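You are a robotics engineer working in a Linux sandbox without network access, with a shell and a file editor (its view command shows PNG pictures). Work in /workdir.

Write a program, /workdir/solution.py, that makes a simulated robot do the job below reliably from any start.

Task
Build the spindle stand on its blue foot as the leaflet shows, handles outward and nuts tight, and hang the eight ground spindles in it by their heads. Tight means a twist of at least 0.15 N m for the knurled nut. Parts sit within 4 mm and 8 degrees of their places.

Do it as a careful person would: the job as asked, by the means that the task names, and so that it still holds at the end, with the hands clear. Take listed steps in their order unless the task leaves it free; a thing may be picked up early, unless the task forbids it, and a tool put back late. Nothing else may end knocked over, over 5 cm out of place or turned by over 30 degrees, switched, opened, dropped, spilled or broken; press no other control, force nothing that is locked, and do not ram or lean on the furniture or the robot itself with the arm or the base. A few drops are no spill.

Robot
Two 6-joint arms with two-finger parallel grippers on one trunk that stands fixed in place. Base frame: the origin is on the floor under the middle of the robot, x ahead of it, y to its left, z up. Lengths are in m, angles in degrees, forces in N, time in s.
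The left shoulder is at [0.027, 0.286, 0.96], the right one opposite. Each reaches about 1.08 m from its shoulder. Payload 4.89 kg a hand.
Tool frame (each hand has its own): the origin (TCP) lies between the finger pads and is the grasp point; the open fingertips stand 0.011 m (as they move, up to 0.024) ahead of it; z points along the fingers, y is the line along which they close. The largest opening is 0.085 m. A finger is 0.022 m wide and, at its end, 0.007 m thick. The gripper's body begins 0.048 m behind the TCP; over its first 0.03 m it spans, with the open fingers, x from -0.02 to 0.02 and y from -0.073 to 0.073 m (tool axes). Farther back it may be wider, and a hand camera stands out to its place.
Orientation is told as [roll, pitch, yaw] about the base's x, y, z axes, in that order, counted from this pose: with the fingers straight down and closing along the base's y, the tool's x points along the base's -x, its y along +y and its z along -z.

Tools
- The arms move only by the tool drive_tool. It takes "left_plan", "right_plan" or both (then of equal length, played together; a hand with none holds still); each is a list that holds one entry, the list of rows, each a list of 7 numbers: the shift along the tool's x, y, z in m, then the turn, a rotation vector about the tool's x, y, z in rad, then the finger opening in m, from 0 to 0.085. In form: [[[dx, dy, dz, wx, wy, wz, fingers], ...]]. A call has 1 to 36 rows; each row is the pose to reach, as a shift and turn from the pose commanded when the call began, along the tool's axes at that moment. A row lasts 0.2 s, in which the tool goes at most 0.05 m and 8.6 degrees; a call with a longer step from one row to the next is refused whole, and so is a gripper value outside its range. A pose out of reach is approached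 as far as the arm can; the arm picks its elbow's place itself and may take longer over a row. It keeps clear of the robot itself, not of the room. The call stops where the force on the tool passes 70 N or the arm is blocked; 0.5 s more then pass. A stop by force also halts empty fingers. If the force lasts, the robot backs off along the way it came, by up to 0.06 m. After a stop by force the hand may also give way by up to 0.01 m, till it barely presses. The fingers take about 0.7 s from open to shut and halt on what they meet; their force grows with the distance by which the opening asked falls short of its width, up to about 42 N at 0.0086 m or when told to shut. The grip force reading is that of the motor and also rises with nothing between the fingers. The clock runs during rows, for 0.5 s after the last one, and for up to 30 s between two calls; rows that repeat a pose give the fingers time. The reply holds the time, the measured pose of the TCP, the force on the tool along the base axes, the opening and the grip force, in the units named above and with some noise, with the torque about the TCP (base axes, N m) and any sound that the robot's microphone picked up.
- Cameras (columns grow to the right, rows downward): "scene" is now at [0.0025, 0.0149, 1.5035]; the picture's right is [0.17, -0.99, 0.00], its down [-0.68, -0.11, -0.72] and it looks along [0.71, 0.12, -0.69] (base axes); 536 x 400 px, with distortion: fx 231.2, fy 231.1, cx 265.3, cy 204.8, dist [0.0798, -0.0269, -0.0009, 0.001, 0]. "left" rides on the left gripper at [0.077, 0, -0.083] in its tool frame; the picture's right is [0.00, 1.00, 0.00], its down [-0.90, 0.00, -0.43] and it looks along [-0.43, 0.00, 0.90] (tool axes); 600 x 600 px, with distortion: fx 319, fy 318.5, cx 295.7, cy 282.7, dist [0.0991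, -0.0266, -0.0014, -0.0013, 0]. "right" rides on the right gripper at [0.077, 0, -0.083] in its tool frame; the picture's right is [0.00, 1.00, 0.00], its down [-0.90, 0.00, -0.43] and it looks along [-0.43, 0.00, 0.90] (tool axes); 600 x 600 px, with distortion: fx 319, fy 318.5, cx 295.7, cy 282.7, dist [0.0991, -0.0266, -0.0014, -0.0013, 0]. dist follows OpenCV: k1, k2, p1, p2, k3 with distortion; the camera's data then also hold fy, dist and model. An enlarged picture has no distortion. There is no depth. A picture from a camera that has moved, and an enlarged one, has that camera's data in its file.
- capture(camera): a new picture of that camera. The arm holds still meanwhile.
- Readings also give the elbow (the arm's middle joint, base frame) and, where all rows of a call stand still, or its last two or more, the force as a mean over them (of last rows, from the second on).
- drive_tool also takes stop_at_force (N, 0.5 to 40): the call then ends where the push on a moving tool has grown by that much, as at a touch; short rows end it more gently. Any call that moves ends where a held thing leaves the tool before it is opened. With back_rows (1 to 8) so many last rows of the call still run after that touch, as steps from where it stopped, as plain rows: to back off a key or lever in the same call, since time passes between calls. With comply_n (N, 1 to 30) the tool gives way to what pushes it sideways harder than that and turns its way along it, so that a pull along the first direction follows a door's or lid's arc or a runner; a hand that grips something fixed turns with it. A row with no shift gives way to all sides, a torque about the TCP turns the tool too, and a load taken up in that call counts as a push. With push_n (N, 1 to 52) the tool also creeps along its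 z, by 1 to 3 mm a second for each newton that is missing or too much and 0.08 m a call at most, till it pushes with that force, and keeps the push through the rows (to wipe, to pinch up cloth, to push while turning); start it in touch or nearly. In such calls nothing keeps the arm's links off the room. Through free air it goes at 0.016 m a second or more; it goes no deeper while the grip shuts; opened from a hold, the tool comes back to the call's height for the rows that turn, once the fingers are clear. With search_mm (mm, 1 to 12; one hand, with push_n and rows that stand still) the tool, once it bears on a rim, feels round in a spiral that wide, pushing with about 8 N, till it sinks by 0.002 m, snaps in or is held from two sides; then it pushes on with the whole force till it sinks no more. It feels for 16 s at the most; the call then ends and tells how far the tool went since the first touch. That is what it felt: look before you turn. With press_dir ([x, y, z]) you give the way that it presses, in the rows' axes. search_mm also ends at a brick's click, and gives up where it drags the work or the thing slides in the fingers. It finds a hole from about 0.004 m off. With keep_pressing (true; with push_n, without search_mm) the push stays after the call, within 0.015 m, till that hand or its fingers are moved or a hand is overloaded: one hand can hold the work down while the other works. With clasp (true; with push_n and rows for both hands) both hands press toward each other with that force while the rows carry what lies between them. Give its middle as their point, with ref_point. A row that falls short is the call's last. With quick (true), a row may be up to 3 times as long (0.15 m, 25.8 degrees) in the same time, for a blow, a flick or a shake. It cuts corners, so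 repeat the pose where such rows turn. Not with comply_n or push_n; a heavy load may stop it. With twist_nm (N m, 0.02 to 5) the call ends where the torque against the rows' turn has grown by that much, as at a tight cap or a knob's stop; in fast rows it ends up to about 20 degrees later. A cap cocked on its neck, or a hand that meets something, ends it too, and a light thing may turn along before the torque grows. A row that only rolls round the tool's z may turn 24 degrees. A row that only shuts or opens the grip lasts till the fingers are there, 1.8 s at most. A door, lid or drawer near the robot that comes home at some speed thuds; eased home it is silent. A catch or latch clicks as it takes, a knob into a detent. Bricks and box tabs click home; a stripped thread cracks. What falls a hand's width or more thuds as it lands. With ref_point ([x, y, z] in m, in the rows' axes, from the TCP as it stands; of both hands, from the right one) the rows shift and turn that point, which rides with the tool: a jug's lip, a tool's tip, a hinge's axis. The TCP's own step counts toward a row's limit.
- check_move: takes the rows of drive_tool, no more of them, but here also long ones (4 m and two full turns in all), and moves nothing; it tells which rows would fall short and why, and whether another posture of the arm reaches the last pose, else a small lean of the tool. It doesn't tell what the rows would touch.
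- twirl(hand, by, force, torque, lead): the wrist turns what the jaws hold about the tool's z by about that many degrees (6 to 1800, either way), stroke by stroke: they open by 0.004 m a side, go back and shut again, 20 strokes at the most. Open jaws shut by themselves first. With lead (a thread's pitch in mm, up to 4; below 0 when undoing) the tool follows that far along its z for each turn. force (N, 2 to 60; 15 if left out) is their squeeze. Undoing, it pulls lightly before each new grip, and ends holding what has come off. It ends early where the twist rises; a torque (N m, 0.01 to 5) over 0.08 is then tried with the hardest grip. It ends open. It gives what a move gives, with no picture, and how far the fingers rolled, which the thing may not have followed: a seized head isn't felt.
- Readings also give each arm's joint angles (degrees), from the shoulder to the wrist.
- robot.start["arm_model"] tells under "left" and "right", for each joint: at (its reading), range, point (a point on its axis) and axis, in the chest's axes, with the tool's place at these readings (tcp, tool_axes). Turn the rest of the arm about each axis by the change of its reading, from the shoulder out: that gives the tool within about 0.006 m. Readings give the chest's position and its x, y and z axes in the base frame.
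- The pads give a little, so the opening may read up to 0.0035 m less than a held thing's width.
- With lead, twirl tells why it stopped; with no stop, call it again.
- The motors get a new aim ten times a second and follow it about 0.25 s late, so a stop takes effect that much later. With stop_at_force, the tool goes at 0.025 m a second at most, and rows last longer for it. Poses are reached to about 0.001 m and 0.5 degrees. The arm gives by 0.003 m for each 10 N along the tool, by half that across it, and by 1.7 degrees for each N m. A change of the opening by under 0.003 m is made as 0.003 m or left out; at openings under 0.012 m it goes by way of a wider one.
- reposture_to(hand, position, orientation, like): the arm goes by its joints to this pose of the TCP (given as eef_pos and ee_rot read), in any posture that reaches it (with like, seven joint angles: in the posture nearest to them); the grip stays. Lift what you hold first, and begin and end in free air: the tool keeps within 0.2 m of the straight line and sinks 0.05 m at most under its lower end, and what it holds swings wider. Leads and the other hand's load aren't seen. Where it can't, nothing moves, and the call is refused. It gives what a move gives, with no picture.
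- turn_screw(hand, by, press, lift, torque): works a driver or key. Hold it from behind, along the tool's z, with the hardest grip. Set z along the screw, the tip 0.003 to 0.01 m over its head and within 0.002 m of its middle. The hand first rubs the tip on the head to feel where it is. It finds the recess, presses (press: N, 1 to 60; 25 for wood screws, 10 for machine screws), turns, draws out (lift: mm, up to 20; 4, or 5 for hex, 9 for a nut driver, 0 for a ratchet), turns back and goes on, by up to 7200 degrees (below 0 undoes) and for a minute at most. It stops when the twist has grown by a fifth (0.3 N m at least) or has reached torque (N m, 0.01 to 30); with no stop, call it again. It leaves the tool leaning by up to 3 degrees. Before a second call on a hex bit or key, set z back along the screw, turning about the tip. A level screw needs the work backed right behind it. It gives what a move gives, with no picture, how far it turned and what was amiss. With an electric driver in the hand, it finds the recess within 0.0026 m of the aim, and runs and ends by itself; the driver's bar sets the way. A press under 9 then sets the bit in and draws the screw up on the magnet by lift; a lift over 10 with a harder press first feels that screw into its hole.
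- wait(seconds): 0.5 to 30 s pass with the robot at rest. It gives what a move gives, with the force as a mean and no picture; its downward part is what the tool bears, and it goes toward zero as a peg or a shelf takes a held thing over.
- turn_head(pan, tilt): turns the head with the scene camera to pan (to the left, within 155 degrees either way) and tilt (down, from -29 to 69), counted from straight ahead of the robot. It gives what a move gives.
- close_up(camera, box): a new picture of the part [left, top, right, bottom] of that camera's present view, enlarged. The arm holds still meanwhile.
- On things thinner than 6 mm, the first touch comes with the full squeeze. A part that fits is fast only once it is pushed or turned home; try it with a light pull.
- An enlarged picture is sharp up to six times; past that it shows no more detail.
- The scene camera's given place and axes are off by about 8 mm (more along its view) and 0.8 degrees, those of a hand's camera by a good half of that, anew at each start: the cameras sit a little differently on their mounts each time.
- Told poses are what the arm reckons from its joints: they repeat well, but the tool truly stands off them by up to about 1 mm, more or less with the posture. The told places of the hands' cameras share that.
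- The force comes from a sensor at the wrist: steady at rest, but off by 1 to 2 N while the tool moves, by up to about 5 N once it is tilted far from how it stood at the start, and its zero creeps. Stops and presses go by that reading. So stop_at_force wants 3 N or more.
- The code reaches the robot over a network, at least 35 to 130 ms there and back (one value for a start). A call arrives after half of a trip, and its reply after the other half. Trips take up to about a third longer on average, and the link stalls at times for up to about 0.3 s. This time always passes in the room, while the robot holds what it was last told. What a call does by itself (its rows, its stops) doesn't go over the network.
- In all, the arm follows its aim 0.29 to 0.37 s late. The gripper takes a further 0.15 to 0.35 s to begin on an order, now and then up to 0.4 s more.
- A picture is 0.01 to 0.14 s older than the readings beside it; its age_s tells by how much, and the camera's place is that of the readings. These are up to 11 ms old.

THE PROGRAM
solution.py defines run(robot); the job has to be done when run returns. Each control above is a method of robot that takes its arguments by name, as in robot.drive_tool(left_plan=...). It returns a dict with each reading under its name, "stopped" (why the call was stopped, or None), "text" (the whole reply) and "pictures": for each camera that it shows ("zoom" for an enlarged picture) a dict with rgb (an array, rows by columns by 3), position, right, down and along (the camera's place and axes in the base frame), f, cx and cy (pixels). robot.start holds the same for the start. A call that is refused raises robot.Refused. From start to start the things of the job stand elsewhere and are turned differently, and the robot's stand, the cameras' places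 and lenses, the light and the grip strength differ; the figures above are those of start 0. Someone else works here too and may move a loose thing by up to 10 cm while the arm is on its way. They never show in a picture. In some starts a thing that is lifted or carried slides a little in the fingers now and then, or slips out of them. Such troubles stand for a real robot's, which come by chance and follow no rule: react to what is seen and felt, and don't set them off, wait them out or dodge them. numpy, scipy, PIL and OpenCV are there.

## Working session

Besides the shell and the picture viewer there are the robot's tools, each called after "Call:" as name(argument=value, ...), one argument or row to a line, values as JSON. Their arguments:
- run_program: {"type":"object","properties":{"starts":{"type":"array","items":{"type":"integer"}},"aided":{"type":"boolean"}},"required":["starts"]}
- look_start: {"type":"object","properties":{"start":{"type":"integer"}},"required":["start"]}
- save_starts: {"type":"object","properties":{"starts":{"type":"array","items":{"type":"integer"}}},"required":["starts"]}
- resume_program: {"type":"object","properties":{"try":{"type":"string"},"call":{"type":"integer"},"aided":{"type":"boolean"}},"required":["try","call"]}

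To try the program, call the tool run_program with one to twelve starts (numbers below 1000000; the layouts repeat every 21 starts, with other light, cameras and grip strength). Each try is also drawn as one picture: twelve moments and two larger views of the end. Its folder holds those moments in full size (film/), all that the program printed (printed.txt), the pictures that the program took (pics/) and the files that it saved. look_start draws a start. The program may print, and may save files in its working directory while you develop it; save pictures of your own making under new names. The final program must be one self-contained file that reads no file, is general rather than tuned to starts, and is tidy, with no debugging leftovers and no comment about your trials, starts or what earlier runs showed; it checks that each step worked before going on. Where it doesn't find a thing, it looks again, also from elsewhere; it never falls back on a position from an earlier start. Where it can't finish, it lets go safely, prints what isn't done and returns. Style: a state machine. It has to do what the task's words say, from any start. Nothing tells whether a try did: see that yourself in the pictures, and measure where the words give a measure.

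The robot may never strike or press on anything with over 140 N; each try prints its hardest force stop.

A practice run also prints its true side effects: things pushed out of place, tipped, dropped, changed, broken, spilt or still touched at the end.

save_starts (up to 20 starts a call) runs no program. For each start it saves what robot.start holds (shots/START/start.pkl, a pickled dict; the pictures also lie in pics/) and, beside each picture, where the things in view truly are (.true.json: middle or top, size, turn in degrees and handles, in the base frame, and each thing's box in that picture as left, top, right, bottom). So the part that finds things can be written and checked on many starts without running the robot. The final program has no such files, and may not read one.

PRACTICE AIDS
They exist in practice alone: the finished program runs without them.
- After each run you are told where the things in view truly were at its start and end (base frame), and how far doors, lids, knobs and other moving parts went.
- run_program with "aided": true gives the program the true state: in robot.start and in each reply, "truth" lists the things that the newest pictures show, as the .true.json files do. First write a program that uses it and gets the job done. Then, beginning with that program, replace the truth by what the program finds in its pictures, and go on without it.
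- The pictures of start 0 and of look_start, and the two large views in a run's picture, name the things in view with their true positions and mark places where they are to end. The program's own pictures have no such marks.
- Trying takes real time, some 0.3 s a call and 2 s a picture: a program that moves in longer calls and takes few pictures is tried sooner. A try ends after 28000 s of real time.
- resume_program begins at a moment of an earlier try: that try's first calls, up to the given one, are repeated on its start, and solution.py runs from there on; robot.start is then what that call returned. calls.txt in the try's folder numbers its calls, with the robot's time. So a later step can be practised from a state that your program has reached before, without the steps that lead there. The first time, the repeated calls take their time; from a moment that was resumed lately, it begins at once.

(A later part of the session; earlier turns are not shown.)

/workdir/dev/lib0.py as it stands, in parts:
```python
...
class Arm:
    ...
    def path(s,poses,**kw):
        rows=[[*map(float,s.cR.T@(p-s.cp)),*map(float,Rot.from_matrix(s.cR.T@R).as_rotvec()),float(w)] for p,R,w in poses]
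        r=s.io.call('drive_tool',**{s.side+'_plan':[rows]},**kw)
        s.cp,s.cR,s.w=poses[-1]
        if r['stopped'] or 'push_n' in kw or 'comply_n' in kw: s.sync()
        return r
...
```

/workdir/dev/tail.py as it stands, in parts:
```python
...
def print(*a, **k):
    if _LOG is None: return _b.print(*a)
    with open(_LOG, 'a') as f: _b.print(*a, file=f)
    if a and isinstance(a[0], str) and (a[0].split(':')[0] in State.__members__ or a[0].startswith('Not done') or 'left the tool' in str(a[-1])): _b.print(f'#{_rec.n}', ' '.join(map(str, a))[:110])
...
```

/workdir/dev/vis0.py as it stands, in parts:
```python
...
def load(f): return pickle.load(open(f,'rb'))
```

```bash
cd /workdir && python3 - <<'E'
import json,glob,os
import numpy as np
calls=[l.split() for l in open('runs/054_start415/calls.txt')]
fs=sorted(glob.glob('runs/054_start415/pics/*.json'),key=lambda f:int(os.path.basename(f).split('_')[0]))[3:]
pic=[c for c in calls if c[3] in('capture','close_up')]
for c,f in zip(pic,fs):
    if 450<=int(c[0])<=700:
        d=json.load(open(f)); print(c[0],c[1],c[3],os.path.basename(f),d['position'],np.round(d['along'],2),round(d['f']))
print([ (c[0],c[1],c[3][:5]) for c in calls if 495<=int(c[0])<=522])
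print([ (c[0],c[1],c[3][:5]) for c in calls if 558<=int(c[0])<=600])
E
```

```text
457 1026.7 capture 509_left.json [0.721, 0.1224, 1.0403] [ 0.39 -0.18 -0.9 ] 319
458 1026.8 close_up 510_zoom.json [0.721, 0.1224, 1.0403] [ 0.39 -0.18 -0.9 ] 1916
470 1047.8 capture 523_right.json [0.6588, -0.1515, 1.0714] [ 0.4   0.18 -0.9 ] 319
473 1050.3 capture 526_right.json [0.5883, -0.3097, 1.0526] [ 0.45  0.62 -0.64] 319
476 1053.2 capture 529_right.json [0.4936, -0.0997, 1.0512] [ 0.77 -0.08 -0.64] 319
481 1059.4 capture 534_left.json [0.647, 0.2089, 1.0952] [ 0.4  -0.15 -0.9 ] 319
484 1061.9 capture 537_left.json [0.4857, 0.1463, 1.0753] [ 0.76  0.14 -0.63] 319
487 1065.0 capture 540_left.json [0.5644, 0.3597, 1.0764] [ 0.49 -0.59 -0.64] 319
492 1072.1 close_up 545_zoom.json [0.6935, -0.3731, 0.8822] [ 0.46  0.68 -0.57] 1921
495 1077.1 close_up 548_zoom.json [0.7235, -0.286, 0.9229] [ 0.42  0.09 -0.9 ] 1921
498 1082.3 close_up 551_zoom.json [0.6617, -0.2146, 0.8831] [ 0.68 -0.45 -0.57] 1921
501 1091.9 close_up 554_zoom.json [0.7652, -0.4132, 0.8273] [-0.04  0.82 -0.57] 1918
516 1126.8 capture 570_right.json [0.7044, -0.1599, 1.1399] [ 0.4   0.16 -0.9 ] 319
521 1133.7 capture 575_left.json [0.6759, 0.2079, 1.1558] [ 0.41 -0.14 -0.9 ] 319
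523 1135.7 close_up 577_zoom.json [0.6997, 0.1438, 1.0937] [ 0.39 -0.17 -0.9 ] 597
525 1137.8 close_up 579_zoom.json [0.6957, 0.2573, 1.0938] [ 0.42 -0.11 -0.9 ] 627
530 1144.7 capture 584_right.json [0.6593, -0.153, 1.0716] [ 0.39  0.18 -0.9 ] 319
533 1147.6 capture 587_right.json [0.5878, -0.3081, 1.0518] [ 0.45  0.62 -0.64] 319
536 1150.6 capture 590_right.json [0.4927, -0.1009, 1.0516] [ 0.77 -0.08 -0.63] 319
541 1156.7 capture 595_left.json [0.646, 0.2091, 1.0955] [ 0.41 -0.15 -0.9 ] 319
544 1159.2 capture 599_left.json [0.4862, 0.1452, 1.0769] [ 0.76  0.14 -0.64] 319
547 1162.3 capture 602_left.json [0.5637, 0.3594, 1.0756] [ 0.5  -0.59 -0.64] 319
552 1169.9 close_up 607_zoom.json [0.7076, -0.1931, 0.8826] [ 0.27  0.78 -0.57] 1921
555 1174.6 close_up 610_zoom.json [0.7132, -0.1015, 0.923] [ 0.38  0.19 -0.9 ] 1921
558 1179.8 close_up 613_zoom.json [0.6374, -0.0476, 0.8826] [ 0.78 -0.27 -0.56] 1921
561 1189.2 close_up 616_zoom.json [0.8047, -0.1337, 0.8898] [-0.35  0.25 -0.9 ] 1919
574 1211.0 close_up 629_zoom.json [0.7071, -0.1735, 0.8855] [ 0.24  0.79 -0.57] 1921
577 1216.0 close_up 632_zoom.json [0.7104, -0.0816, 0.9257] [ 0.38  0.2  -0.9 ] 1921
580 1221.2 close_up 636_zoom.json [0.6336, -0.0311, 0.8853] [ 0.79 -0.25 -0.57] 1921
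583 1231.3 close_up 639_zoom.json [0.7489, 0.0105, 0.8901] [-0.05 -0.42 -0.9 ] 1919
598 1262.7 close_up 654_zoom.json [0.677, -0.1717, 0.8883] [ 0.23  0.79 -0.57] 1921
601 1267.7 close_up 657_zoom.json [0.6536, -0.0935, 0.9197] [ 0.51  0.28 -0.81] 1921
604 1272.8 close_up 660_zoom.json [0.5996, -0.0306, 0.8884] [ 0.79 -0.23 -0.57] 1921
609 1283.2 close_up 665_zoom.json [0.6916, 0.0163, 0.8901] [ 0.06 -0.42 -0.9 ] 1919
618 1297.5 capture 675_left.json [0.6155, 0.2962, 1.0311] [ 0.42 -0.09 -0.9 ] 319
619 1297.6 close_up 676_zoom.json [0.6155, 0.2962, 1.0311] [ 0.42 -0.09 -0.9 ] 1919
631 1474.5 capture 690_left.json [0.6139, 0.2965, 1.0405] [ 0.42 -0.09 -0.9 ] 319
632 1474.7 close_up 691_zoom.json [0.6139, 0.2965, 1.0406] [ 0.42 -0.09 -0.9 ] 1918
646 1499.0 capture 705_right.json [0.6591, -0.1516, 1.0711] [ 0.39  0.18 -0.9 ] 319
649 1502.0 capture 708_right.json [0.588, -0.3086, 1.0519] [ 0.45  0.63 -0.64] 319
652 1504.9 capture 711_right.json [0.4936, -0.1006, 1.0513] [ 0.77 -0.08 -0.63] 319
657 1511.1 capture 716_left.json [0.6479, 0.2089, 1.0964] [ 0.4  -0.14 -0.9 ] 319
660 1513.6 capture 719_left.json [0.4861, 0.1467, 1.0756] [ 0.76  0.13 -0.64] 319
663 1516.7 capture 722_left.json [0.564, 0.3601, 1.0755] [ 0.5  -0.59 -0.64] 319
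668 1524.3 capture 727_right.json [0.8745, -0.3608, 1.0276] [-0.08  0.71 -0.7 ] 319
671 1528.7 capture 730_right.json [0.7896, -0.2067, 1.0719] [ 0.41  0.12 -0.9 ] 319
674 1531.1 capture 733_right.json [0.6881, -0.2359, 1.0286] [ 0.68  0.2  -0.7 ] 319
677 1535.4 capture 736_right.json [0.778, -0.0312, 1.0294] [ 0.32 -0.64 -0.7 ] 319
682 1543.0 capture 741_left.json [0.752, 0.077, 1.0523] [ 0.29  0.65 -0.7 ] 319
685 1546.9 close_up 744_zoom.json [0.5172, 0.3372, 0.8842] [ 0.59  0.58 -0.57] 1921
688 1551.9 close_up 748_zoom.json [0.5635, 0.4169, 0.923] [ 0.43 -0.   -0.9 ] 1921
691 1556.8 close_up 751_zoom.json [0.5186, 0.4979, 0.8827] [ 0.58 -0.59 -0.56] 1921
696 1567.3 close_up 756_zoom.json [0.6312, 0.2547, 0.9423] [-0.17  0.81 -0.56] 1921
699 1571.5 close_up 759_zoom.json [0.5377, 0.3188, 0.8826] [ 0.44  0.7  -0.56] 1921
[('495', '1077.1', 'close'), ('496', '1077.5', 'check'), ('497', '1082.2', 'drive'), ('498', '1082.3', 'close'), ('499', '1084.8', 'check'), ('500', '1091.9', 'drive'), ('501', '1091.9', 'close'), ('502', '1093.1', 'drive'), ('503', '1094.2', 'drive'), ('504', '1096.4', 'drive'), ('505', '1097.7', 'drive'), ('506', '1099.4', 'drive'), ('507', '1100.5', 'check'), ('508', '1106.9', 'drive'), ('509', '1106.9', 'check'), ('510', '1109.6', 'drive'), ('511', '1111.1', 'drive'), ('512', '1113.6', 'drive'), ('513', '1120.7', 'drive'), ('514', '1120.8', 'check'), ('515', '1126.8', 'drive'), ('516', '1126.8', 'captu'), ('517', '1127.1', 'check'), ('518', '1130.4', 'drive'), ('519', '1130.5', 'check'), ('520', '1133.6', 'drive'), ('521', '1133.7', 'captu'), ('522', '1135.7', 'drive')]
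[('558', '1179.8', 'close'), ('559', '1181.2', 'check'), ('560', '1189.1', 'drive'), ('561', '1189.2', 'close'), ('562', '1190.3', 'drive'), ('563', '1192.4', 'drive'), ('564', '1193.7', 'drive'), ('565', '1195.5', 'drive'), ('566', '1195.7', 'check'), ('567', '1198.2', 'drive'), ('568', '1199.7', 'drive'), ('569', '1201.6', 'drive'), ('570', '1202.9', 'drive'), ('571', '1204.6', 'drive'), ('572', '1204.8', 'check'), ('573', '1210.9', 'drive'), ('574', '1211.0', 'close'), ('575', '1211.2', 'check'), ('576', '1216.0', 'drive'), ('577', '1216.0', 'close'), ('578', '1216.5', 'check'), ('579', '1221.2', 'drive'), ('580', '1221.2', 'close'), ('581', '1225.5', 'check'), ('582', '1231.3', 'drive'), ('583', '1231.3', 'close'), ('584', '1232.5', 'drive'), ('585', '1234.6', 'drive'), ('586', '1236.1', 'drive'), ('587', '1237.8', 'drive'), ('588', '1239.0', 'check'), ('589', '1244.3', 'drive'), ('590', '1244.4', 'check'), ('591', '1249.1', 'drive'), ('592', '1250.6', 'drive'), ('593', '1252.4', 'drive'), ('594', '1253.7', 'drive'), ('595', '1255.4', 'drive'), ('596', '1255.5', 'check'), ('597', '1262.7', 'drive'), ('598', '1262.7', 'close'), ('599', '1262.9', 'check'), ('600', '1267.6', 'drive')]
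```

```bash
cd /workdir && python3 - <<'E'
import cv2,numpy as np
fs=['308_right','352_right','523_right','584_right','705_right','554_zoom']
ims=[cv2.resize(cv2.imread(f'runs/054_start415/pics/{f}.png'),(600,600)) for f in fs]
for im,f in zip(ims,fs): cv2.putText(im,f,(5,20),0,0.7,(255,255,255),2)
cv2.imwrite('pics/m.png',np.vstack([np.hstack(ims[:3]),np.hstack(ims[3:])]))
E
```

```text
(no output)
```

View /workdir/pics/m.png

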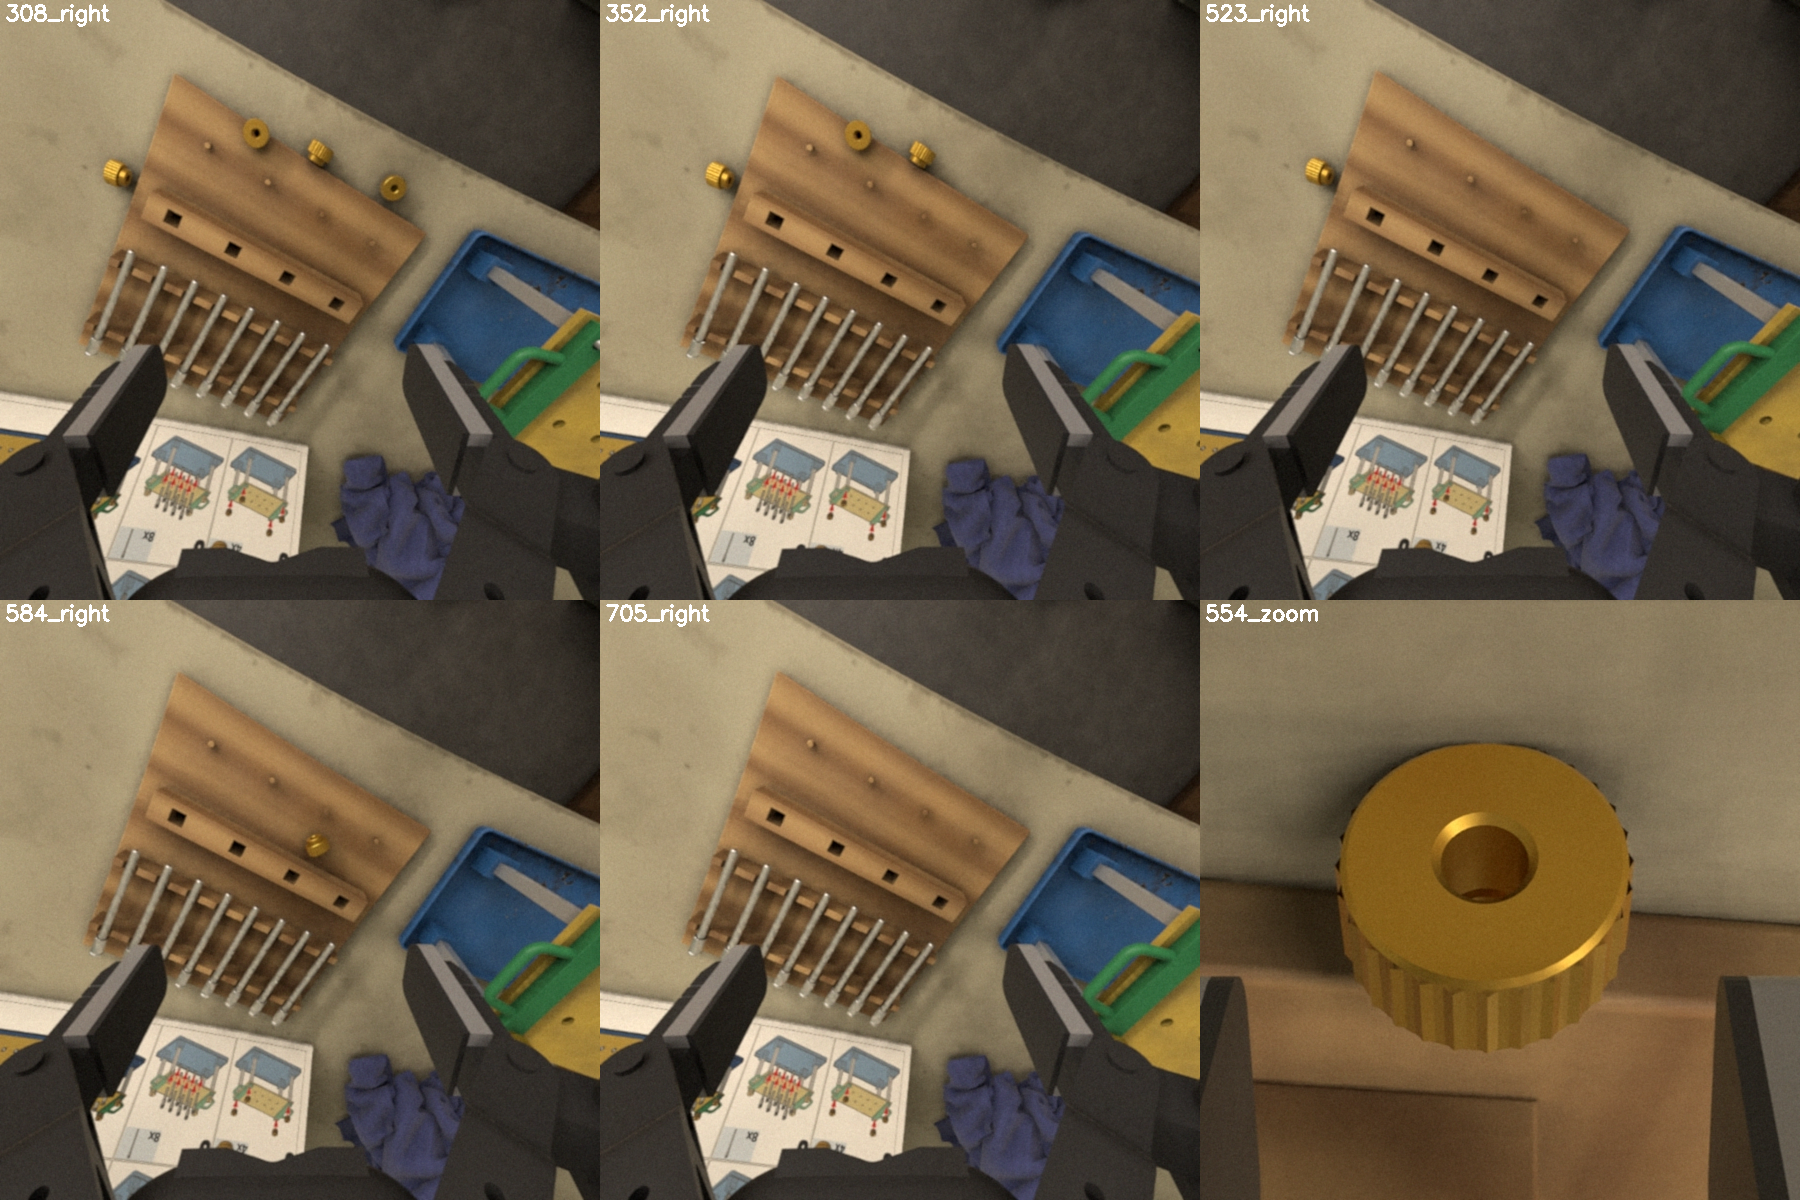

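```bash
cd /workdir && for f in runs/0[2-5]*/printed.txt; do if grep -q -E "NUT.*(left the tool|left the hand)" $f; then echo "$(dirname $f): $(grep -E 'NUT.*(left the tool|left the hand)|Not done' $f | sed -E 's/: the (left|right) arm was stopped: stopped in/ \1/; s/\(.*//' | tr '\n' ';')"; fi; done; echo; for f in runs/0[3-5]*/printed.txt; do grep -E "left the tool|left the hand" $f | cut -d: -f1; done | sort | uniq -c; ls -d runs/0[3-5]* | wc -l; cat src/90_job.py
```

```text
runs/024_start33: #406 SET_NUT left row 12 ;#578 Not done: 1 x nut, 8 x spindle;
runs/024_start38: #277 TURN_NUT right row 13 ;
runs/025_start43: #272 TURN_NUT right row 25 ;#442 SET_NUT: the nut has left the hand;
runs/025_start48: #360 SET_NUT left row 5 ;#512 SET_NUT left row 7 ;
runs/030_start104: #323 FETCH_NUT: the nut has left the hand;
runs/030_start107: #389 SET_NUT left row 17 ;#1090 Not done: 1 x nut, 8 x spindle;
runs/035_start116: #690 TURN_NUT: the nut has left the hand;
runs/039_start127: #502 FETCH_NUT: the nut has left the hand;
runs/039_start131: #439 TURN_NUT: the nut has left the hand;#501 SET_NUT left row 11 ;#564 SET_NUT left row 11 ;
runs/039_start139: #584 FETCH_NUT: the nut has left the hand;#623 TURN_NUT right row 17 ;
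runs/040_start1001: #310 FETCH_NUT: the nut has left the hand;
runs/041_start315: SET_NUT left row 9 ;
runs/041_start317: TURN_NUT right row 6 ;
runs/041_start323: TURN_NUT right row 4 ;FETCH_NUT: the nut has left the hand;
runs/041_start324: TURN_NUT right row 12 ;
runs/044_start327: #350 SET_NUT left row 7 ;
runs/044_start329: #276 SET_NUT left row 6 ;#414 FETCH_NUT: the nut has left the hand;
runs/044_start334: #943 SET_NUT left row 7 ;
runs/054_start415: SET_NUT left row 10 ;TURN_NUT right row 11 ;Not done: 1 x nut, 8 x spindle;

      1 #129 #129 the left arm was stopped
      1 #129 SEAT_LEG
      1 #224 #224 the left arm was stopped
      1 #224 SEAT_LEG
      1 #232    [232 drive_tool] heard
      1 #232 #232 the left arm was stopped
      1 #232 SEAT_HANDLE
      1 #235 FETCH_PLATE
      1 #245 #245 the left arm was stopped
      1 #245 SEAT_HANDLE
      1 #267 FETCH_PLATE
      1 #276 #276 the left arm was stopped
      1 #276 SET_NUT
      1 #299 FETCH_PLATE
      1 #310 FETCH_NUT
      1 #323 FETCH_NUT
      1 #350 #350 the left arm was stopped
      1 #350 SET_NUT
      1 #389    [389 drive_tool] heard
      1 #389 #389 the left arm was stopped
      1 #389 SET_NUT
      1 #414 FETCH_NUT
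      1 #414 PICK_UP_LEG
      1 #439 TURN_NUT
      1 #501    [501 drive_tool] heard
      1 #501 #501 the left arm was stopped
      1 #501 SET_NUT
      1 #502 FETCH_NUT
      1 #564    [564 drive_tool] heard
      1 #564 #564 the left arm was stopped
      1 #564 SET_NUT
      1 #584 FETCH_NUT
      1 #623 #623 the right arm was stopped
      1 #623 TURN_NUT
      1 #626 #626 the right arm was stopped
      1 #626 PASS_SPINDLE
      1 #680 #680 the right arm was stopped
      1 #680 PASS_SPINDLE
      1 #690 TURN_NUT
      1 #734 #734 the right arm was stopped
      1 #734 PASS_SPINDLE
      1 #755 #755 the right arm was stopped
      1 #755 PASS_SPINDLE
      1 #804    [804 drive_tool] heard
      1 #804 #804 the left arm was stopped
      1 #804 HANG_SPINDLE
      1 #809 PICK_UP_SPINDLE
      1 #84 SEAT_LEG
      1 #925 #925 the right arm was stopped
      1 #925 PASS_SPINDLE
      1 #943 #943 the left arm was stopped
      1 #943 SET_NUT
      1 FETCH_HANDLE
      1 FETCH_NUT
      1 FETCH_PLATE
      1 FETCH_SPINDLE
      1 HANG_SPINDLE
      2 PASS_SPINDLE
      2 PLACE_FOOT
      1 SEAT_HANDLE
      2 SEAT_LEG
      2 SET_NUT
      4 TURN_NUT
138


# ---------------------------------------------------------------- the state machine

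MOST_SETBACKS, MOST_TURNINGS = 7, 4


class State(Enum):
    SURVEY = auto()
    PLACE_FOOT = auto()
    CALIBRATE_RIGHT = auto()
    FETCH_LEG = auto()
    PICK_UP_LEG = auto()
    SEAT_LEG = auto()
    FETCH_PLATE = auto()
    SEAT_PLATE = auto()
    FETCH_HANDLE = auto()
    SEAT_HANDLE = auto()
    FIND_NUTS = auto()
    MEASURE_NUT = auto()
    TURN_NUT = auto()
    FETCH_NUT = auto()
    SET_NUT = auto()
    TIGHTEN_NUT = auto()
    FETCH_SPINDLE = auto()
    PICK_UP_SPINDLE = auto()
    PASS_SPINDLE = auto()
    HANG_SPINDLE = auto()
    RECOVER = auto()
    INSPECT = auto()
    GIVE_UP = auto()
    FINISH = auto()
    END = auto()


# The states that begin with a part in a hand: which hand, and how wide the part is there.
CARRYING = {State.SEAT_LEG: ("left", LEG_SIDE), State.SEAT_PLATE: ("left", PLATE_THICKNESS),
            State.SEAT_HANDLE: ("left", BAR_WIDTH), State.SET_NUT: ("left", NUT_WIDTH),
            State.PASS_SPINDLE: ("right", SHANK_WIDTH), State.HANG_SPINDLE: ("left", HEAD_WIDTH)}


class Job:
    """Each state is a method that does one step, checks it, and returns the next state."""

    def __init__(self, bench):
        self.bench = bench
        self.state = State.SURVEY
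        self.failures, self.turnings = [], 0
        self.least_lacking = np.inf
        self.foot_placed = self.right_calibrated = self.legs_found = False
        self.held = self.end = self.nut = None

    def run(self):
        while self.state is not State.END:
            checkpoint(self)
            try:
                self.state = getattr(self, self.state.name.lower())()
            except Exception as setback:
                note(setback if isinstance(setback, Setback) else __import__("traceback").format_exc())
                print(f"{self.state.name}: {setback}")
                self.state = self.after_setback()

    def after_setback(self):
        if self.state in (State.GIVE_UP, State.FINISH):
            return State.END
        self.failures.append(self.failures[-1] if self.state is State.RECOVER else self.state)
        self.turnings = 0
        return State.RECOVER if len(self.failures) <= MOST_SETBACKS else State.GIVE_UP

    def left_to_do(self):
        """The steps in the leaflet's order, each with its first state and how many parts it still lacks."""
        bench = self.bench
        return [(State.PLACE_FOOT, "foot", int(not self.foot_placed)),
                (State.FETCH_LEG, "leg", len(CORNERS) - len(bench.legs_in)),
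                (State.FETCH_PLATE, "plate", int(not bench.plate_on)),
                (State.FETCH_HANDLE, "handle", len(HANDLE_ENDS) - len(bench.handles_on)),
                (State.TIGHTEN_NUT, "tightening", len(bench.nuts_on) - len(bench.nuts_tight)),
                (State.FIND_NUTS, "nut", len(CORNERS) - len(bench.nuts_on)),
                (State.FETCH_SPINDLE, "spindle", len(HOLES) - len(bench.spindles_in))]

    def next_step(self):
        steps = [(state, count) for state, _, count in self.left_to_do() if count]
        lacking = sum(count for _, count in steps)
        if lacking < self.least_lacking:
            self.least_lacking, self.failures, self.turnings = lacking, [], 0
            self.bench.left.failed_grasps, self.bench.right.failed_grasps = [], []
        if self.foot_placed and not self.right_calibrated:
            return State.CALIBRATE_RIGHT
        return steps[0][0] if steps else State.INSPECT

    def count_turning(self, name):
        self.turnings += 1
        if self.turnings > MOST_TURNINGS:
            raise Setback(f"the {name} would not come to lie as it should")

    # -- getting ready

    def survey(self):
        bench = self.bench
        bench.call_up(bench.left)
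        bench.find_foot()
        bench.call_up(bench.right)
        bench.find_rack()
        bench.standing_legs = [bench.rack @ slot for slot in LEG_SLOTS]
        bench.stand = bench.calibrate(bench.call_up(bench.left))
        return self.next_step()

    def place_foot(self):
        bench = self.bench
        bench.call_up(bench.left)
        measure_foot(bench)
        pivot, goal = place_for_foot(bench, [bench.view(bench.left, bench.stand(-FOOT_HEIGHT * Z) - 0.03 * X, 0.45)])
        for _ in range(4):
            if norm(bench.stand.p - goal.p) < 0.012 and abs(wrap(bench.stand.yaw - goal.yaw)) < 6:
                self.foot_placed = True
                return self.next_step()
            slide_foot(bench, pivot, goal)
            measure_foot(bench)
        raise Setback("the foot would not go to its place")

    def calibrate_right(self):
        self.bench.calibrate(self.bench.call_up(self.bench.right))
        self.right_calibrated = True
        return self.next_step()

    # -- the leaflet's steps

    def fetch_leg(self):
        bench = self.bench
        bench.call_up(bench.left)
        if not self.legs_found:
            find_legs(bench)
            self.legs_found = True
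            if len(bench.standing_legs) + len(bench.legs_in) < len(CORNERS):
                return State.PICK_UP_LEG
        if not bench.standing_legs:
            raise Setback("no leg was found")
        self.held = fetch_leg(bench)
        return State.SEAT_LEG

    def pick_up_leg(self):
        """Take a leg that lies about; where it lies badly, lay it down elsewhere first."""
        leg = find_rod(self.bench, LEG)
        if leg is None:
            return State.FETCH_LEG
        self.held = fetch_lying_leg(self.bench, leg)
        if self.held is not None:
            return State.SEAT_LEG
        self.count_turning("leg")
        move_rod(self.bench, LEG, leg)
        return State.PICK_UP_LEG

    def seat_leg(self):
        corner = first_missing(range(len(CORNERS)), self.bench.legs_in)
        seat_leg(self.bench, self.held, corner)
        self.bench.legs_in.append(corner)
        return self.next_step()

    def fetch_plate(self):
        """Take the plate; where it lies too low for that, lay it back on its rails first."""
        self.bench.call_up(self.bench.left)
        plate = find_plate(self.bench)
        self.held = fetch_plate(self.bench, plate)
        if self.held is not None:
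            return State.SEAT_PLATE
        self.count_turning("plate")
        move_plate(self.bench, plate)
        return State.FETCH_PLATE

    def seat_plate(self):
        seat_plate(self.bench, self.held)
        self.bench.plate_on = True
        return self.next_step()

    def fetch_handle(self):
        self.bench.call_up(self.bench.left)
        self.held, self.end = fetch_handle(self.bench)
        return State.SEAT_HANDLE

    def seat_handle(self):
        seat_handle(self.bench, self.held, self.end)
        self.bench.handles_on.append(self.end)
        return self.next_step()

    def find_nuts(self):
        survey_nuts(self.bench)
        self.bench.loose_nuts.sort(key=lambda nut: nut.p[1])
        return State.MEASURE_NUT

    def measure_nut(self):
        """Measure the next nut, and turn it first unless it can be taken as it stands; other brass is passed over."""
        bench = self.bench
        if not bench.loose_nuts:
            raise Setback("no nut could be made out")
        near = bench.loose_nuts.pop().p
        self.nut = next(filter(None, (measure_nut(bench, arm, near) for arm in bench.arms_for(near))), None)
        if self.nut is None:
            bench.false_nuts.append(Pose(near))
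            return State.MEASURE_NUT
        upright = standing_flat(bench, self.nut)
        if upright is None or screwing_grasp(bench, upright) is None:
            return State.TURN_NUT
        self.nut = upright
        return State.FETCH_NUT

    def turn_nut(self):
        self.count_turning("nut")
        self.bench.loose_nuts.append(Pose(turn_nut(self.bench, self.nut)))
        return State.MEASURE_NUT

    def fetch_nut(self):
        self.bench.call_up(self.bench.left)
        self.held = fetch_nut(self.bench, self.nut)
        return State.SET_NUT

    def set_nut(self):
        corner = first_missing(range(len(CORNERS)), self.bench.nuts_on)
        set_nut(self.bench, self.held, corner)
        self.bench.nuts_on.append(corner)
        return State.TIGHTEN_NUT

    def tighten_nut(self):
        corner = first_missing(self.bench.nuts_on[::-1], self.bench.nuts_tight)
        tighten_nut(self.bench, corner)
        self.bench.nuts_tight.append(corner)
        return self.next_step()

    def fetch_spindle(self):
        bench = self.bench
        bench.go(bench.left, Pose(bench.stand([-0.02, -0.05, 0.3]), tool_axes()))
        find_spindles(bench)
        astray = len(bench.racked_spindles) + len(bench.spindles_in) < len(HOLES)
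        # After setbacks, a spindle that lies about and the next one in the rack are tried by turns.
        if not bench.racked_spindles or astray and len(self.failures) % 2:
            return State.PICK_UP_SPINDLE
        self.held = fetch_spindle(bench)
        return State.PASS_SPINDLE

    def pick_up_spindle(self):
        """Take a spindle that lies about; where it lies badly, lay it into the rack first."""
        spindle = find_rod(self.bench, SPINDLE)
        if spindle is None:
            raise Setback("a spindle was not found")
        self.held = fetch_lying_spindle(self.bench, spindle)
        if self.held is not None:
            return State.PASS_SPINDLE
        self.count_turning("spindle")
        move_rod(self.bench, SPINDLE, spindle)
        return State.FETCH_SPINDLE

    def pass_spindle(self):
        self.held = pass_spindle(self.bench, self.held)
        return State.HANG_SPINDLE

    def hang_spindle(self):
        hole = first_missing(range(len(HOLES)), self.bench.spindles_in)
        hang_spindle(self.bench, self.held, hole)
        self.bench.spindles_in.append(hole)
        return self.next_step()

    # -- checks, setbacks and the end

    def inspect(self):
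        """Look the finished stand over."""
        review_stand(self.bench, self.bench.call_up(self.bench.left))
        if self.next_step() is not State.INSPECT:
            raise Setback("a part is not in its place")
        return State.FINISH

    def empty_hand(self, arm):
        """Lay down what a hand carries: a leg or a spindle where it can be taken again, else where it came from."""
        bench, failed = self.bench, self.failures[-1]
        if arm.opening or arm.width < 0.003 or failed in (State.PLACE_FOOT, State.TIGHTEN_NUT):
            return
        if norm(arm.pose.p - arm.last_grasp.p) > 0.01:
            bench.clear(arm, keep_hold=True)
            rod = {State.SEAT_LEG: LEG, State.HANG_SPINDLE: SPINDLE}.get(failed)
            try:
                set_down(bench, arm, resting_pose(bench, arm, rod, self.held) if rod else arm.last_grasp)
            except Setback:
                bench.put_down(arm)

    def free_hands(self, carrier=None):
        """Raise both hands out of the work, an open one first and out of the way; only the carrier keeps its part."""
        first, second = sorted((self.bench.left, self.bench.right), key=lambda arm: arm.opening == 0)
        for arm in (first, second):
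            if arm is not carrier:
                self.empty_hand(arm)
            self.bench.clear(arm, keep_hold=arm is carrier)
            if arm is first and second.opening == 0 and norm(first.pose.p - second.pose.p) < 0.35:
                self.bench.park(first)

    def recover(self):
        """Get the hands clear, look at the stand again, and go on from what is found."""
        bench, failed, self.legs_found = self.bench, self.failures[-1], False
        side, width = CARRYING.get(failed, (None, 0.0))
        carrier = getattr(bench, side) if side and holds(getattr(bench, side), width) else None
        if self.failures.count(failed) % 2 == 0:
            carrier = None
        self.free_hands(carrier)
        if failed is State.SURVEY:
            return State.SURVEY
        if not self.right_calibrated:
            bench.call_up(bench.left)
            measure_foot(bench)
            return State.PLACE_FOOT
        if carrier is None:
            bench.call_up(bench.right)
            bench.find_rack()
            review_stand(bench, bench.call_up(bench.left))
            return self.next_step()
        if carrier is bench.left:
            bench.stand_aside(carrier)
            locate_stand(bench, bench.right)
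            bench.park(bench.right)
        return failed

    def give_up(self):
        print("Not done:", ", ".join(f"{count} x {name}" for _, name, count in self.left_to_do() if count) or "the last check")
        self.free_hands()
        return State.FINISH

    def finish(self):
        for arm in (self.bench.left, self.bench.right):
            self.bench.clear(arm)
            self.bench.park(arm)
        return State.END


def run(robot):
    Job(Bench(robot)).run()
```

```bash
cd /workdir && cat dev/off.py | head -80; for r in 039_start131 044_start327 044_start329 044_start334 025_start48 030_start107; do echo "== $r"; f=runs/$r/log.txt; [ -f $f ] || f=runs/$r/printed.txt; grep -n -A40 -E "SET_NUT.*left the tool" $f | grep -E "SET_NUT|nuts \[|#[0-9]+ nut \[" | cut -c1-220 | head -8; done
```

```text
"""offline helpers: exec the sources, load recorded views"""
import glob,sys,time
exec(''.join(open(f).read() for f in sorted(glob.glob('/workdir/src/*.py')))+open('/workdir/dev/tail.py').read())
_cache={}
def recs(folder):
    if folder not in _cache: _cache[folder]=records(folder)
    return _cache[folder]
def view(folder,n,mount=np.zeros(6),side=None):
    acc={}
    for k,name,kw,r in recs(folder):
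        acc.update(r)
        if k==n and r.get('pictures'):
            side=side or kw.get('camera'); r=with_pics(folder,acc)
            pic=r['pictures'].get('zoom') or r['pictures'][side]
            if side=='scene': v=View(pic)
            else:
                tool=Pose(r[side+'_eef_pos'],Rotation.from_euler('xyz',r[side+'_ee_rot'],degrees=True).as_matrix()@FINGERS_DOWN)
                v=View(pic,mount,1.0,tool,r[side+'_width'])
            v.reply=r; return v
def oldview(f,mount=np.zeros(6),side='left'):
    pic,r,_=pickle.load(open(f'/workdir/runs/{f}.pkl','rb'))
    tool=Pose(r[side+'_eef_pos'],Rotation.from_euler('xyz',r[side+'_ee_rot'],degrees=True).as_matrix()@FINGERS_DOWN)
    return View(pic,mount,1.0,tool,r[side+'_width'])
def draw(v,items=(),k=1,mask=False,gain=1.3,label=None):
    im=np.clip(v.image*gain,0,255).astype(np.uint8)
    if mask: im[cv2.morphologyEx(v.clear,cv2.MORPH_GRADIENT,np.ones((2,2),np.uint8))>0]=(0,255,255)
    im=cv2.resize(im,None,fx=k,fy=k,interpolation=cv2.INTER_CUBIC)
    for j,it in enumerate(items):
        P=seen_from(v,it[0],it[1]).placed(it[1]).points if isinstance(it,tuple) else np.reshape(it,(-1,3))
        for u in np.clip(v.project(P),-1e3,1e4): cv2.circle(im,(int(round(((u[0]+.5)*k-.5)*16)),int(round(((u[1]+.5)*k-.5)*16))),16,[(255,0,0),(0,255,0),(255,0,255)][j%3],-1,cv2.LINE_AA,4)
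    im=np.ascontiguousarray(im[::-1,::-1])
    if label: cv2.putText(im,str(label),(4,16),0,0.5,(255,255,255),1)
    return im
def show(ims,nc=3,S=None):
    S=S or max(max(i.shape[:2]) for i in ims); a=[]
    for im in ims:
        if im.ndim==2: im=np.dstack([im]*3)
        im=np.clip(im,0,255).astype(np.uint8); k=S/max(im.shape[:2])
        if k!=1: im=cv2.resize(im,None,fx=k,fy=k,interpolation=cv2.INTER_AREA if k<1 else cv2.INTER_CUBIC)
        c=np.zeros((S,S,3),np.uint8); c[:im.shape[0],:im.shape[1]]=im[:S,:S]; a.append(c)
    while len(a)%nc: a.append(np.zeros((S,S,3),np.uint8))
    cv2.imwrite('/workdir/pics/m.png',np.vstack([np.hstack(a[i:i+nc]) for i in range(0,len(a),nc)])[:,:,::-1])
M0=np.r_[np.array([-2.8112,3.3612,-6.7835])/1000,np.radians([0.3903,0.1759,0.4389])]
def crop(v,items,point,half=30,k=6,gain=1.5):
    im=draw(v,items,k=k,gain=gain); u=v.project(point); x,y=(im.shape[1]-u[0]*k,im.shape[0]-u[1]*k)
    return im[max(0,int(y-half*k)):int(y+half*k),max(0,int(x-half*k)):int(x+half*k)]
def calls(folder,a,b,side='left'):
    for k,name,kw,r in recs(folder):
        if a<=k<=b:
            pl=[len(v[0]) for n,v in kw.items() if n.endswith('_plan')]
            sd=[n[:-5] for n in kw if n.endswith('_plan')]; sd=sd[0] if sd else side
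            o={n:v for n,v in kw.items() if not n.endswith('_plan')}
            print(k,name,sd if pl else '',pl or '',o or '',*([r['clock'],r[sd+'_eef_pos'],r[sd+'_ee_rot'],'F',r[sd+'_force'],'w',r[sd+'_width'],r[sd+'_joint angles']] if sd+'_eef_pos' in r else []),extra(r)[:160] if name!='close_up' else '')
def truths(folder,a,b,word=''):
    for k,name,kw,r in recs(folder):
        if a<=k<=b and r.get('truth') and r.get('pictures'):
            print(k,[(t['name'].split()[-1],t['centre'],t['yaw'],t['tilt']) for t in r['truth'] if word in t['name']])
class FakeRobot:
    Refused=Exception
    def __init__(s,folder): s.start=with_pics(folder,recs(folder)[0][3])
def job_at(folder,n):
    b=Bench(FakeRobot(folder)); job=Job(b); load_state(job,folder,n)
    for k,name,kw,r in recs(folder):
        if k<=n and name!='refused': b.link.readings.update({a:v for a,v in r.items() if a!='pictures'})
    return job
def seen(folder,n):
    """the view of call n with the calibration known then"""
    b=job_at(folder,n).bench; side=[kw['camera'] for k,name,kw,r in recs(folder) if k==n and 'camera' in kw][0]; a=getattr(b,side)
    v=view(folder,n,a.mount); v.image*=a.gains; return v
== 039_start131
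291:SET_NUT: the left arm was stopped: stopped in row 11 (left hand): the held thing left the tool; the commanded pose is now the measured one
310-#522 nuts [array([0.7313, 0.0499, 0.7572])]
324-#531 nut [0.7299 0.0477 0.7598] [ 0.0052 -0.0243  0.9997] 1.422 0.7928
348:SET_NUT: the left arm was stopped: stopped in row 11 (left hand): the held thing left the tool; the commanded pose is now the measured one
367-#585 nuts [array([0.7293, 0.0337, 0.7572])]
381-#594 nut [0.7287 0.0324 0.7597] [-0.0357 -0.0173  0.9992] 2.2733 0.7463
== 044_start327
179:SET_NUT: the left arm was stopped: stopped in row 7 (left hand): the held thing left the tool; the commanded pose is now the measured one
198-#371 nuts [array([ 0.6442, -0.3209,  0.7562]), array([ 0.6322, -0.2509,  0.7562]), array([ 0.5902, -0.1409,  0.7562])]
212-#380 nut [ 0.588  -0.143   0.7595] [-0.01   -0.03    0.9995] 1.8108 0.7662
215-== #389 SET_NUT t=789 real=881 cpu=48
== 044_start329
129:SET_NUT: the left arm was stopped: stopped in row 6 (left hand): the held thing left the tool; the commanded pose is now the measured one
148-#297 nuts [array([ 0.6586, -0.1703,  0.757 ]), array([0.5926, 0.0297, 0.757 ]), array([ 0.6366, -0.1083,  0.757 ]), array([ 0.5826, -0.0543,  0.757 ])]
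162-#306 nut [0.5912 0.0324 0.7515] [-0.6729 -0.4549  0.5833] 54.3162 0.7725
== 044_start334
429:SET_NUT: the left arm was stopped: stopped in row 7 (left hand): the held thing left the tool; the commanded pose is now the measured one
448-#964 nuts [array([ 0.7526, -0.047 ,  0.7563])]
462-#973 nut [ 0.7505 -0.0481  0.7596] [-0.0451 -0.022   0.9987] 2.8729 0.7889
465-== #981 SET_NUT t=2116 real=2234 cpu=170
== 025_start48
159:SET_NUT: the left arm was stopped: stopped in row 5 (left hand): the held thing left the tool; the commanded pose is now the measured one
178-#381 nuts [array([ 0.6652, -0.0194,  0.7565]), array([ 0.6612, -0.2074,  0.7565]), array([ 0.6072, -0.0974,  0.7565])]
185-#390 nut [ 0.6651 -0.0192  0.7566] [ 0.0486  0.0302 -0.9984] 176.721 0.8439
197-#415 nut [ 0.6311 -0.0188  0.762 ] [ 0.9981 -0.059   0.0158] 89.0953 0.8856
247:SET_NUT: the left arm was stopped: stopped in row 7 (left hand): the held thing left the tool; the commanded pose is now the measured one
266-#533 nuts [array([ 0.6595, -0.207 ,  0.7565]), array([ 0.6115, -0.057 ,  0.7565])]
273-#542 nut [ 0.6098 -0.0597  0.7613] [ 0.0044 -0.0297  0.9995] 1.7219 0.7504
276-== #552 SET_NUT t=1194 real=1721 cpu=49
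== 030_start107
173:SET_NUT: the left arm was stopped: stopped in row 17 (left hand): the held thing left the tool; the commanded pose is now the measured one
194-#410 nuts [array([ 0.6486, -0.253 ,  0.7572])]
196-#413 nuts [array([ 0.6486, -0.253 ,  0.7572])]
198-#416 nuts [array([ 0.6486, -0.253 ,  0.7572])]
205-#425 nut [ 0.6469 -0.2556  0.745 ] [ 0.0474  0.0245 -0.9986] 176.9398 0.8113
```

```bash
cd /workdir && cat src/40_parts.py | head -80; cat src/60_foot.py
```

```text
# ---------------------------------------------------------------- the parts

# The stand's frame lies level with the tops of the foot's sockets, x along the foot.
FOOT_HEIGHT, TRAY_FLOOR, BOARD_HEIGHT, SOCKET_DEPTH = 0.034, 0.004, 0.010, 0.030
FOOT_RELIEF = [(0.0, 0.0, 0.125, 0.08, TRAY_FLOOR), *((x, 0.0, 0.002, 0.08, 0.014) for x in (-0.123, 0.123)),
               *((0.0, y, 0.125, 0.002, 0.014) for y in (-0.078, 0.078))]
CORNERS = np.array([[x, y, 0] for y in (0.05, -0.05) for x in (-0.095, 0.095)])
HOLES = np.array([[x, y, 0] for y in (0.022, -0.022) for x in (-0.054, -0.018, 0.018, 0.054)])
LEG_SIDE, LEG_BAR, LEG_LENGTH = 0.012, 0.130, 0.160
PLATE_THICKNESS, BAR_WIDTH, BAR_HEIGHT = 0.006, 0.018, 0.010
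PLATE_TOP = LEG_BAR - SOCKET_DEPTH + PLATE_THICKNESS
HANDLE_TOP, HANDLE_ENDS = PLATE_TOP + BAR_HEIGHT, (1, -1)
STUD_TIP = LEG_LENGTH - SOCKET_DEPTH
SHANK, SPINDLE_LENGTH, SHANK_WIDTH, HEAD_WIDTH = 0.112, 0.140, 0.008, 0.012

# The rack's frame lies on its board, in the middle of the row of legs, x toward the spindles.
RACK_BOARD = [(0.05, 0.0, 0.155, 0.135)]
BLOCK_HEIGHT = 0.022
RACK_RELIEF = [(0.0, 0.0, 0.015, 0.116, BLOCK_HEIGHT), *((x, 0.0, 0.0045, 0.128, 0.0235) for x in (0.07, 0.154)),
               *((-0.07, y, 0.003, 0.003, 0.012) for y in (0.09, 0.03, -0.03, -0.09))]
LEG_SLOTS = [Pose([0, y, 0]) for y in (0.09, 0.03, -0.03, -0.09)]
SPINDLE_SLOTS = [Pose([0.05, y, 0.022], about(Y, 90)) for y in np.arange(-3.5, 4) * 0.032]

# The frame of the plate's board lies on the bench, under the middle of the two rails.
RAIL_HEIGHT = 0.032
RAILS_RELIEF = [(0.0, -0.075, 0.135, 0.155, BOARD_HEIGHT), *((0.0, y, 0.055, 0.005, RAIL_HEIGHT) for y in (-0.036, 0.036))]

FOOT_BOXES = [(0.0, 0.0, 0.125, 0.08)]
HANDLE_BOXES = [(0.0, 0.0, 0.009, 0.062), (0.0335, 0.0, 0.004, 0.03),
                (0.02, 0.03, 0.012, 0.004), (0.02, -0.03, 0.012, 0.004)]


def socket_shape(eye, centre=np.zeros(3), count=8):
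    return joined([rectangle(centre, 0.0062, 0.0062, count, 1), rectangle(centre, 0.012, 0.012, count)])


def leg_place(corner):
    return Pose(CORNERS[corner] - SOCKET_DEPTH * Z)


def spindle_place(hole):
    return Pose(HOLES[hole] + (PLATE_TOP - SHANK) * Z)


def foot_with(legs):
    """A shape of the foot's sockets, with legs in some of them."""
    def shape(eye):
        return joined([*(socket_shape(eye, corner, 5) for k, corner in enumerate(CORNERS) if k not in legs),
                       *(rectangle(CORNERS[k], 0.012, 0.012, 5) for k in legs),
                       *(leg_shape(leg_place(k).inverse()(eye)).placed(leg_place(k)) for k in legs)])
    return shape


def foot_outline(legs):
    """A shape of the foot's rim and sockets, with legs in some of them."""
    return lambda eye: joined([foot_with(legs)(eye), rectangle(-0.02 * Z, 0.125, 0.08, 12)])


def leg_shape(eye):
    """A leg's upper part; its frame lies at its lower end, z toward the stud."""
    return joined([bar_outline(eye, 0.0058, 0.035, LEG_BAR, 16), rectangle(LEG_BAR * Z, 0.0058, 0.0058, 3),
                   rod_outline(eye, 0.003, LEG_BAR + 0.004, LEG_LENGTH - 0.004, 5)])


def spindle_shape(eye):
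    """A spindle's frame lies at its tip, z toward the head."""
    return joined([rod_outline(eye, 0.004, 0.003, SHANK - 0.003, 16),
                   rod_outline(eye, 0.006, SHANK + 0.002, SPINDLE_LENGTH - 0.002, 6),
                   end_outline(eye, 0.003, 0.0, -1), end_outline(eye, 0.0055, SPINDLE_LENGTH, 1)])


def end_outline(eye, radius, z, side):
    """The arc that bounds a cylinder's upper (side 1) or lower (side -1) end, as seen from `eye`."""
    facing = (eye[2] - z) * side > 0
    middle = heading(eye) + (180 if facing else 0)
    angles = np.radians(middle + np.linspace(-50, 50, 5))
    out = np.c_[np.cos(angles), np.sin(angles), np.zeros(5)]
    sight = unit(z * Z - eye)
    return Edges(z * Z + radius * out, np.cross(Z, out), unit(side * Z - side * sight[2] * sight))


# ---------------------------------------------------------------- step 1: the foot


def in_reach(bench, goal):
    """Whether the left hand can do all the steps on a stand that ends a little off this pose."""
    stand = Pose(goal.p + [-0.012, 0.012, 0], about(Z, goal.yaw - 5))
    above = [Pose(stand(place), tool_axes(stand.yaw + 90)) for place in [*(CORNERS + 0.2 * Z), *(HOLES + 0.29 * Z)]]
    with_plate = [Pose(stand([0, -0.07, PLATE_TOP + up]), tool_axes(stand.yaw + 90, 90, 90)) for up in (0, 0.04)]
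    return bench.left.reaches(*with_plate, *above)


def place_for_foot(bench, views):
    """A free spot to turn the foot on, and the pose between the boards in which to build on it."""
    def taken(rgb):
        red, blue, _ = tints(rgb)
        return is_wood(rgb) | is_green(rgb) | is_yellow(rgb) | ((blue > 0.1) & (red > -0.15))

    plan = Plan(at_height(bench.rack([0, 0.3, 0]), bench.top + BOARD_HEIGHT), 0.32, 0.004)
    under_foot = (np.abs(bench.stand.inverse()(plan.points))[..., :2] < [0.135, 0.09]).all(-1)
    filled = ((plan.votes(views, taken) > 0) & ~under_foot).astype(np.uint8)
    filled = cv2.morphologyEx(filled, cv2.MORPH_OPEN, np.ones((3, 3), np.uint8))
    free = cv2.distanceTransform(1 - filled, cv2.DIST_L2, 5) * plan.cell
    ahead = plan.points[..., 0] - bench.rack.p[0]
    aside = plan.points[..., 1] - plan.points[..., 1].mean()
    worth = np.minimum(free, 0.17) - 0.3 * np.abs(ahead) - 0.05 * np.abs(aside)
    pivot = plan.points.reshape(-1, 3)[worth.argmax()]
    for forward, yaw in sorted(product(np.arange(0.02, 0.1, 0.01), (-90, -82)), key=lambda way: way[0] + 0.003 * way[1]):
        x = min(bench.rack.p[0] - 0.02, 0.72) + forward
        row = np.abs(plan.points[:, 0, 0] - x).argmin()
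        y = plan.points[row, (np.minimum(free[row], 0.18) - 0.3 * np.abs(plan.points[row, :, 1] - pivot[1])).argmax(), 1]
        goal = Pose([x, y, bench.stand.p[2]], about(Z, yaw))
        if in_reach(bench, goal):
            return at_height(pivot, goal.p[2]), goal
    raise Setback("there is no place for the foot within reach")


def slide_foot(bench, pivot, goal):
    """Take the foot by a socket and walk it to the goal, turning it on the way at `pivot`.

    The fingers cannot twist it against its friction outright, so it is kept gliding to and fro
    along the line from the socket to its middle, which takes no twist.
    """
    arm, foot = bench.left, bench.stand
    turn = wrap(goal.yaw - foot.yaw, 180)
    if abs(turn) < 20:
        pivot = (foot.p + goal.p) / 2
    stations = [(foot.p, 0.0), (pivot, 0.0), (pivot, turn), (goal.p, turn)]
    way = []
    for (p, a), (q, b) in zip(stations, stations[1:]):
        steps = int(np.ceil(max(norm(q - p) / 0.007, abs(b - a) / 4, 1)))
        way += [Pose(p + (q - p) * t, about(Z, foot.yaw + a + (b - a) * t)) for t in np.arange(1, steps + 1) / steps]

    def merit(hold):
        poses = [pose @ hold for pose in [foot] + way[::-max(len(way) // 5, 1)]]
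        postures = [arm.posture(pose) for pose in poses + [poses[0].shifted(0.08 * Z)]]
        if any(q is None for q in postures) or np.ptp([q[5] for q in postures]) > np.pi:
            return -np.inf
        gap = room([pose.shifted(0.03 * Z) for pose in poses], 0.05, bench.tall_things()).min()
        return min(gap, 0.03) - 0.004 * abs(postures[0][5]) - 0.02 * norm(poses[0].p - arm.base)

    holds = [Pose(corner + 0.007 * Z, tool_axes(head)) for corner in CORNERS for head in (0, 90, 180, 270)]
    hold = max(holds, key=merit)
    if merit(hold) == -np.inf:
        raise Setback("the foot is out of reach")
    bench.go(arm, (foot @ hold).shifted(0.035 * Z), 0.05)
    socket = foot @ Pose(level(hold.p))
    seen, share = follow([arm.look()], socket_shape, socket, 0.006, 0, leeway(0.003, 0.003))
    if share < 0.5:
        raise Setback("the foot is no longer where it was")
    take(arm, (foot @ hold).shifted(seen.p - socket.p), 0.035, 0.024)
    held = foot.inverse() @ arm.pose
    strokes = [pose @ Pose(0.011 * (-1) ** k * unit(level(held.p))) for k, pose in enumerate(way)] + way[-1:]
    stopped = arm.play([pose @ held for pose in strokes for _ in range(2)])
    note("slid", arm.width, arm.reading("wrist_torque"))
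    bench.stand = arm.pose @ held.inverse()
    arm.grip(0.038)
    arm.shift(0.06 * Z)
    if stopped:
        raise Setback(f"the foot did not get all the way: {stopped}")


def measure_foot(bench):
    """Look at the bare foot again; keeps its pose with x to the robot's right."""
    for view in bench.views(bench.left, bench.stand.p, 0.27):
        foot = bench.foot_in(view, bench.stand.p, 0.3)
        if foot is not None:
            foot = refine([view], foot_with([]), Pose(at_height(foot.p, bench.top + FOOT_HEIGHT), about(Z, foot.yaw)),
                          leeway(0.003, 0.003, yaw=2))
            bench.stand = Pose(foot.p, about(Z, wrap(foot.yaw + 90, 180) - 90))
            return
    raise Setback("the foot was lost from view")
```

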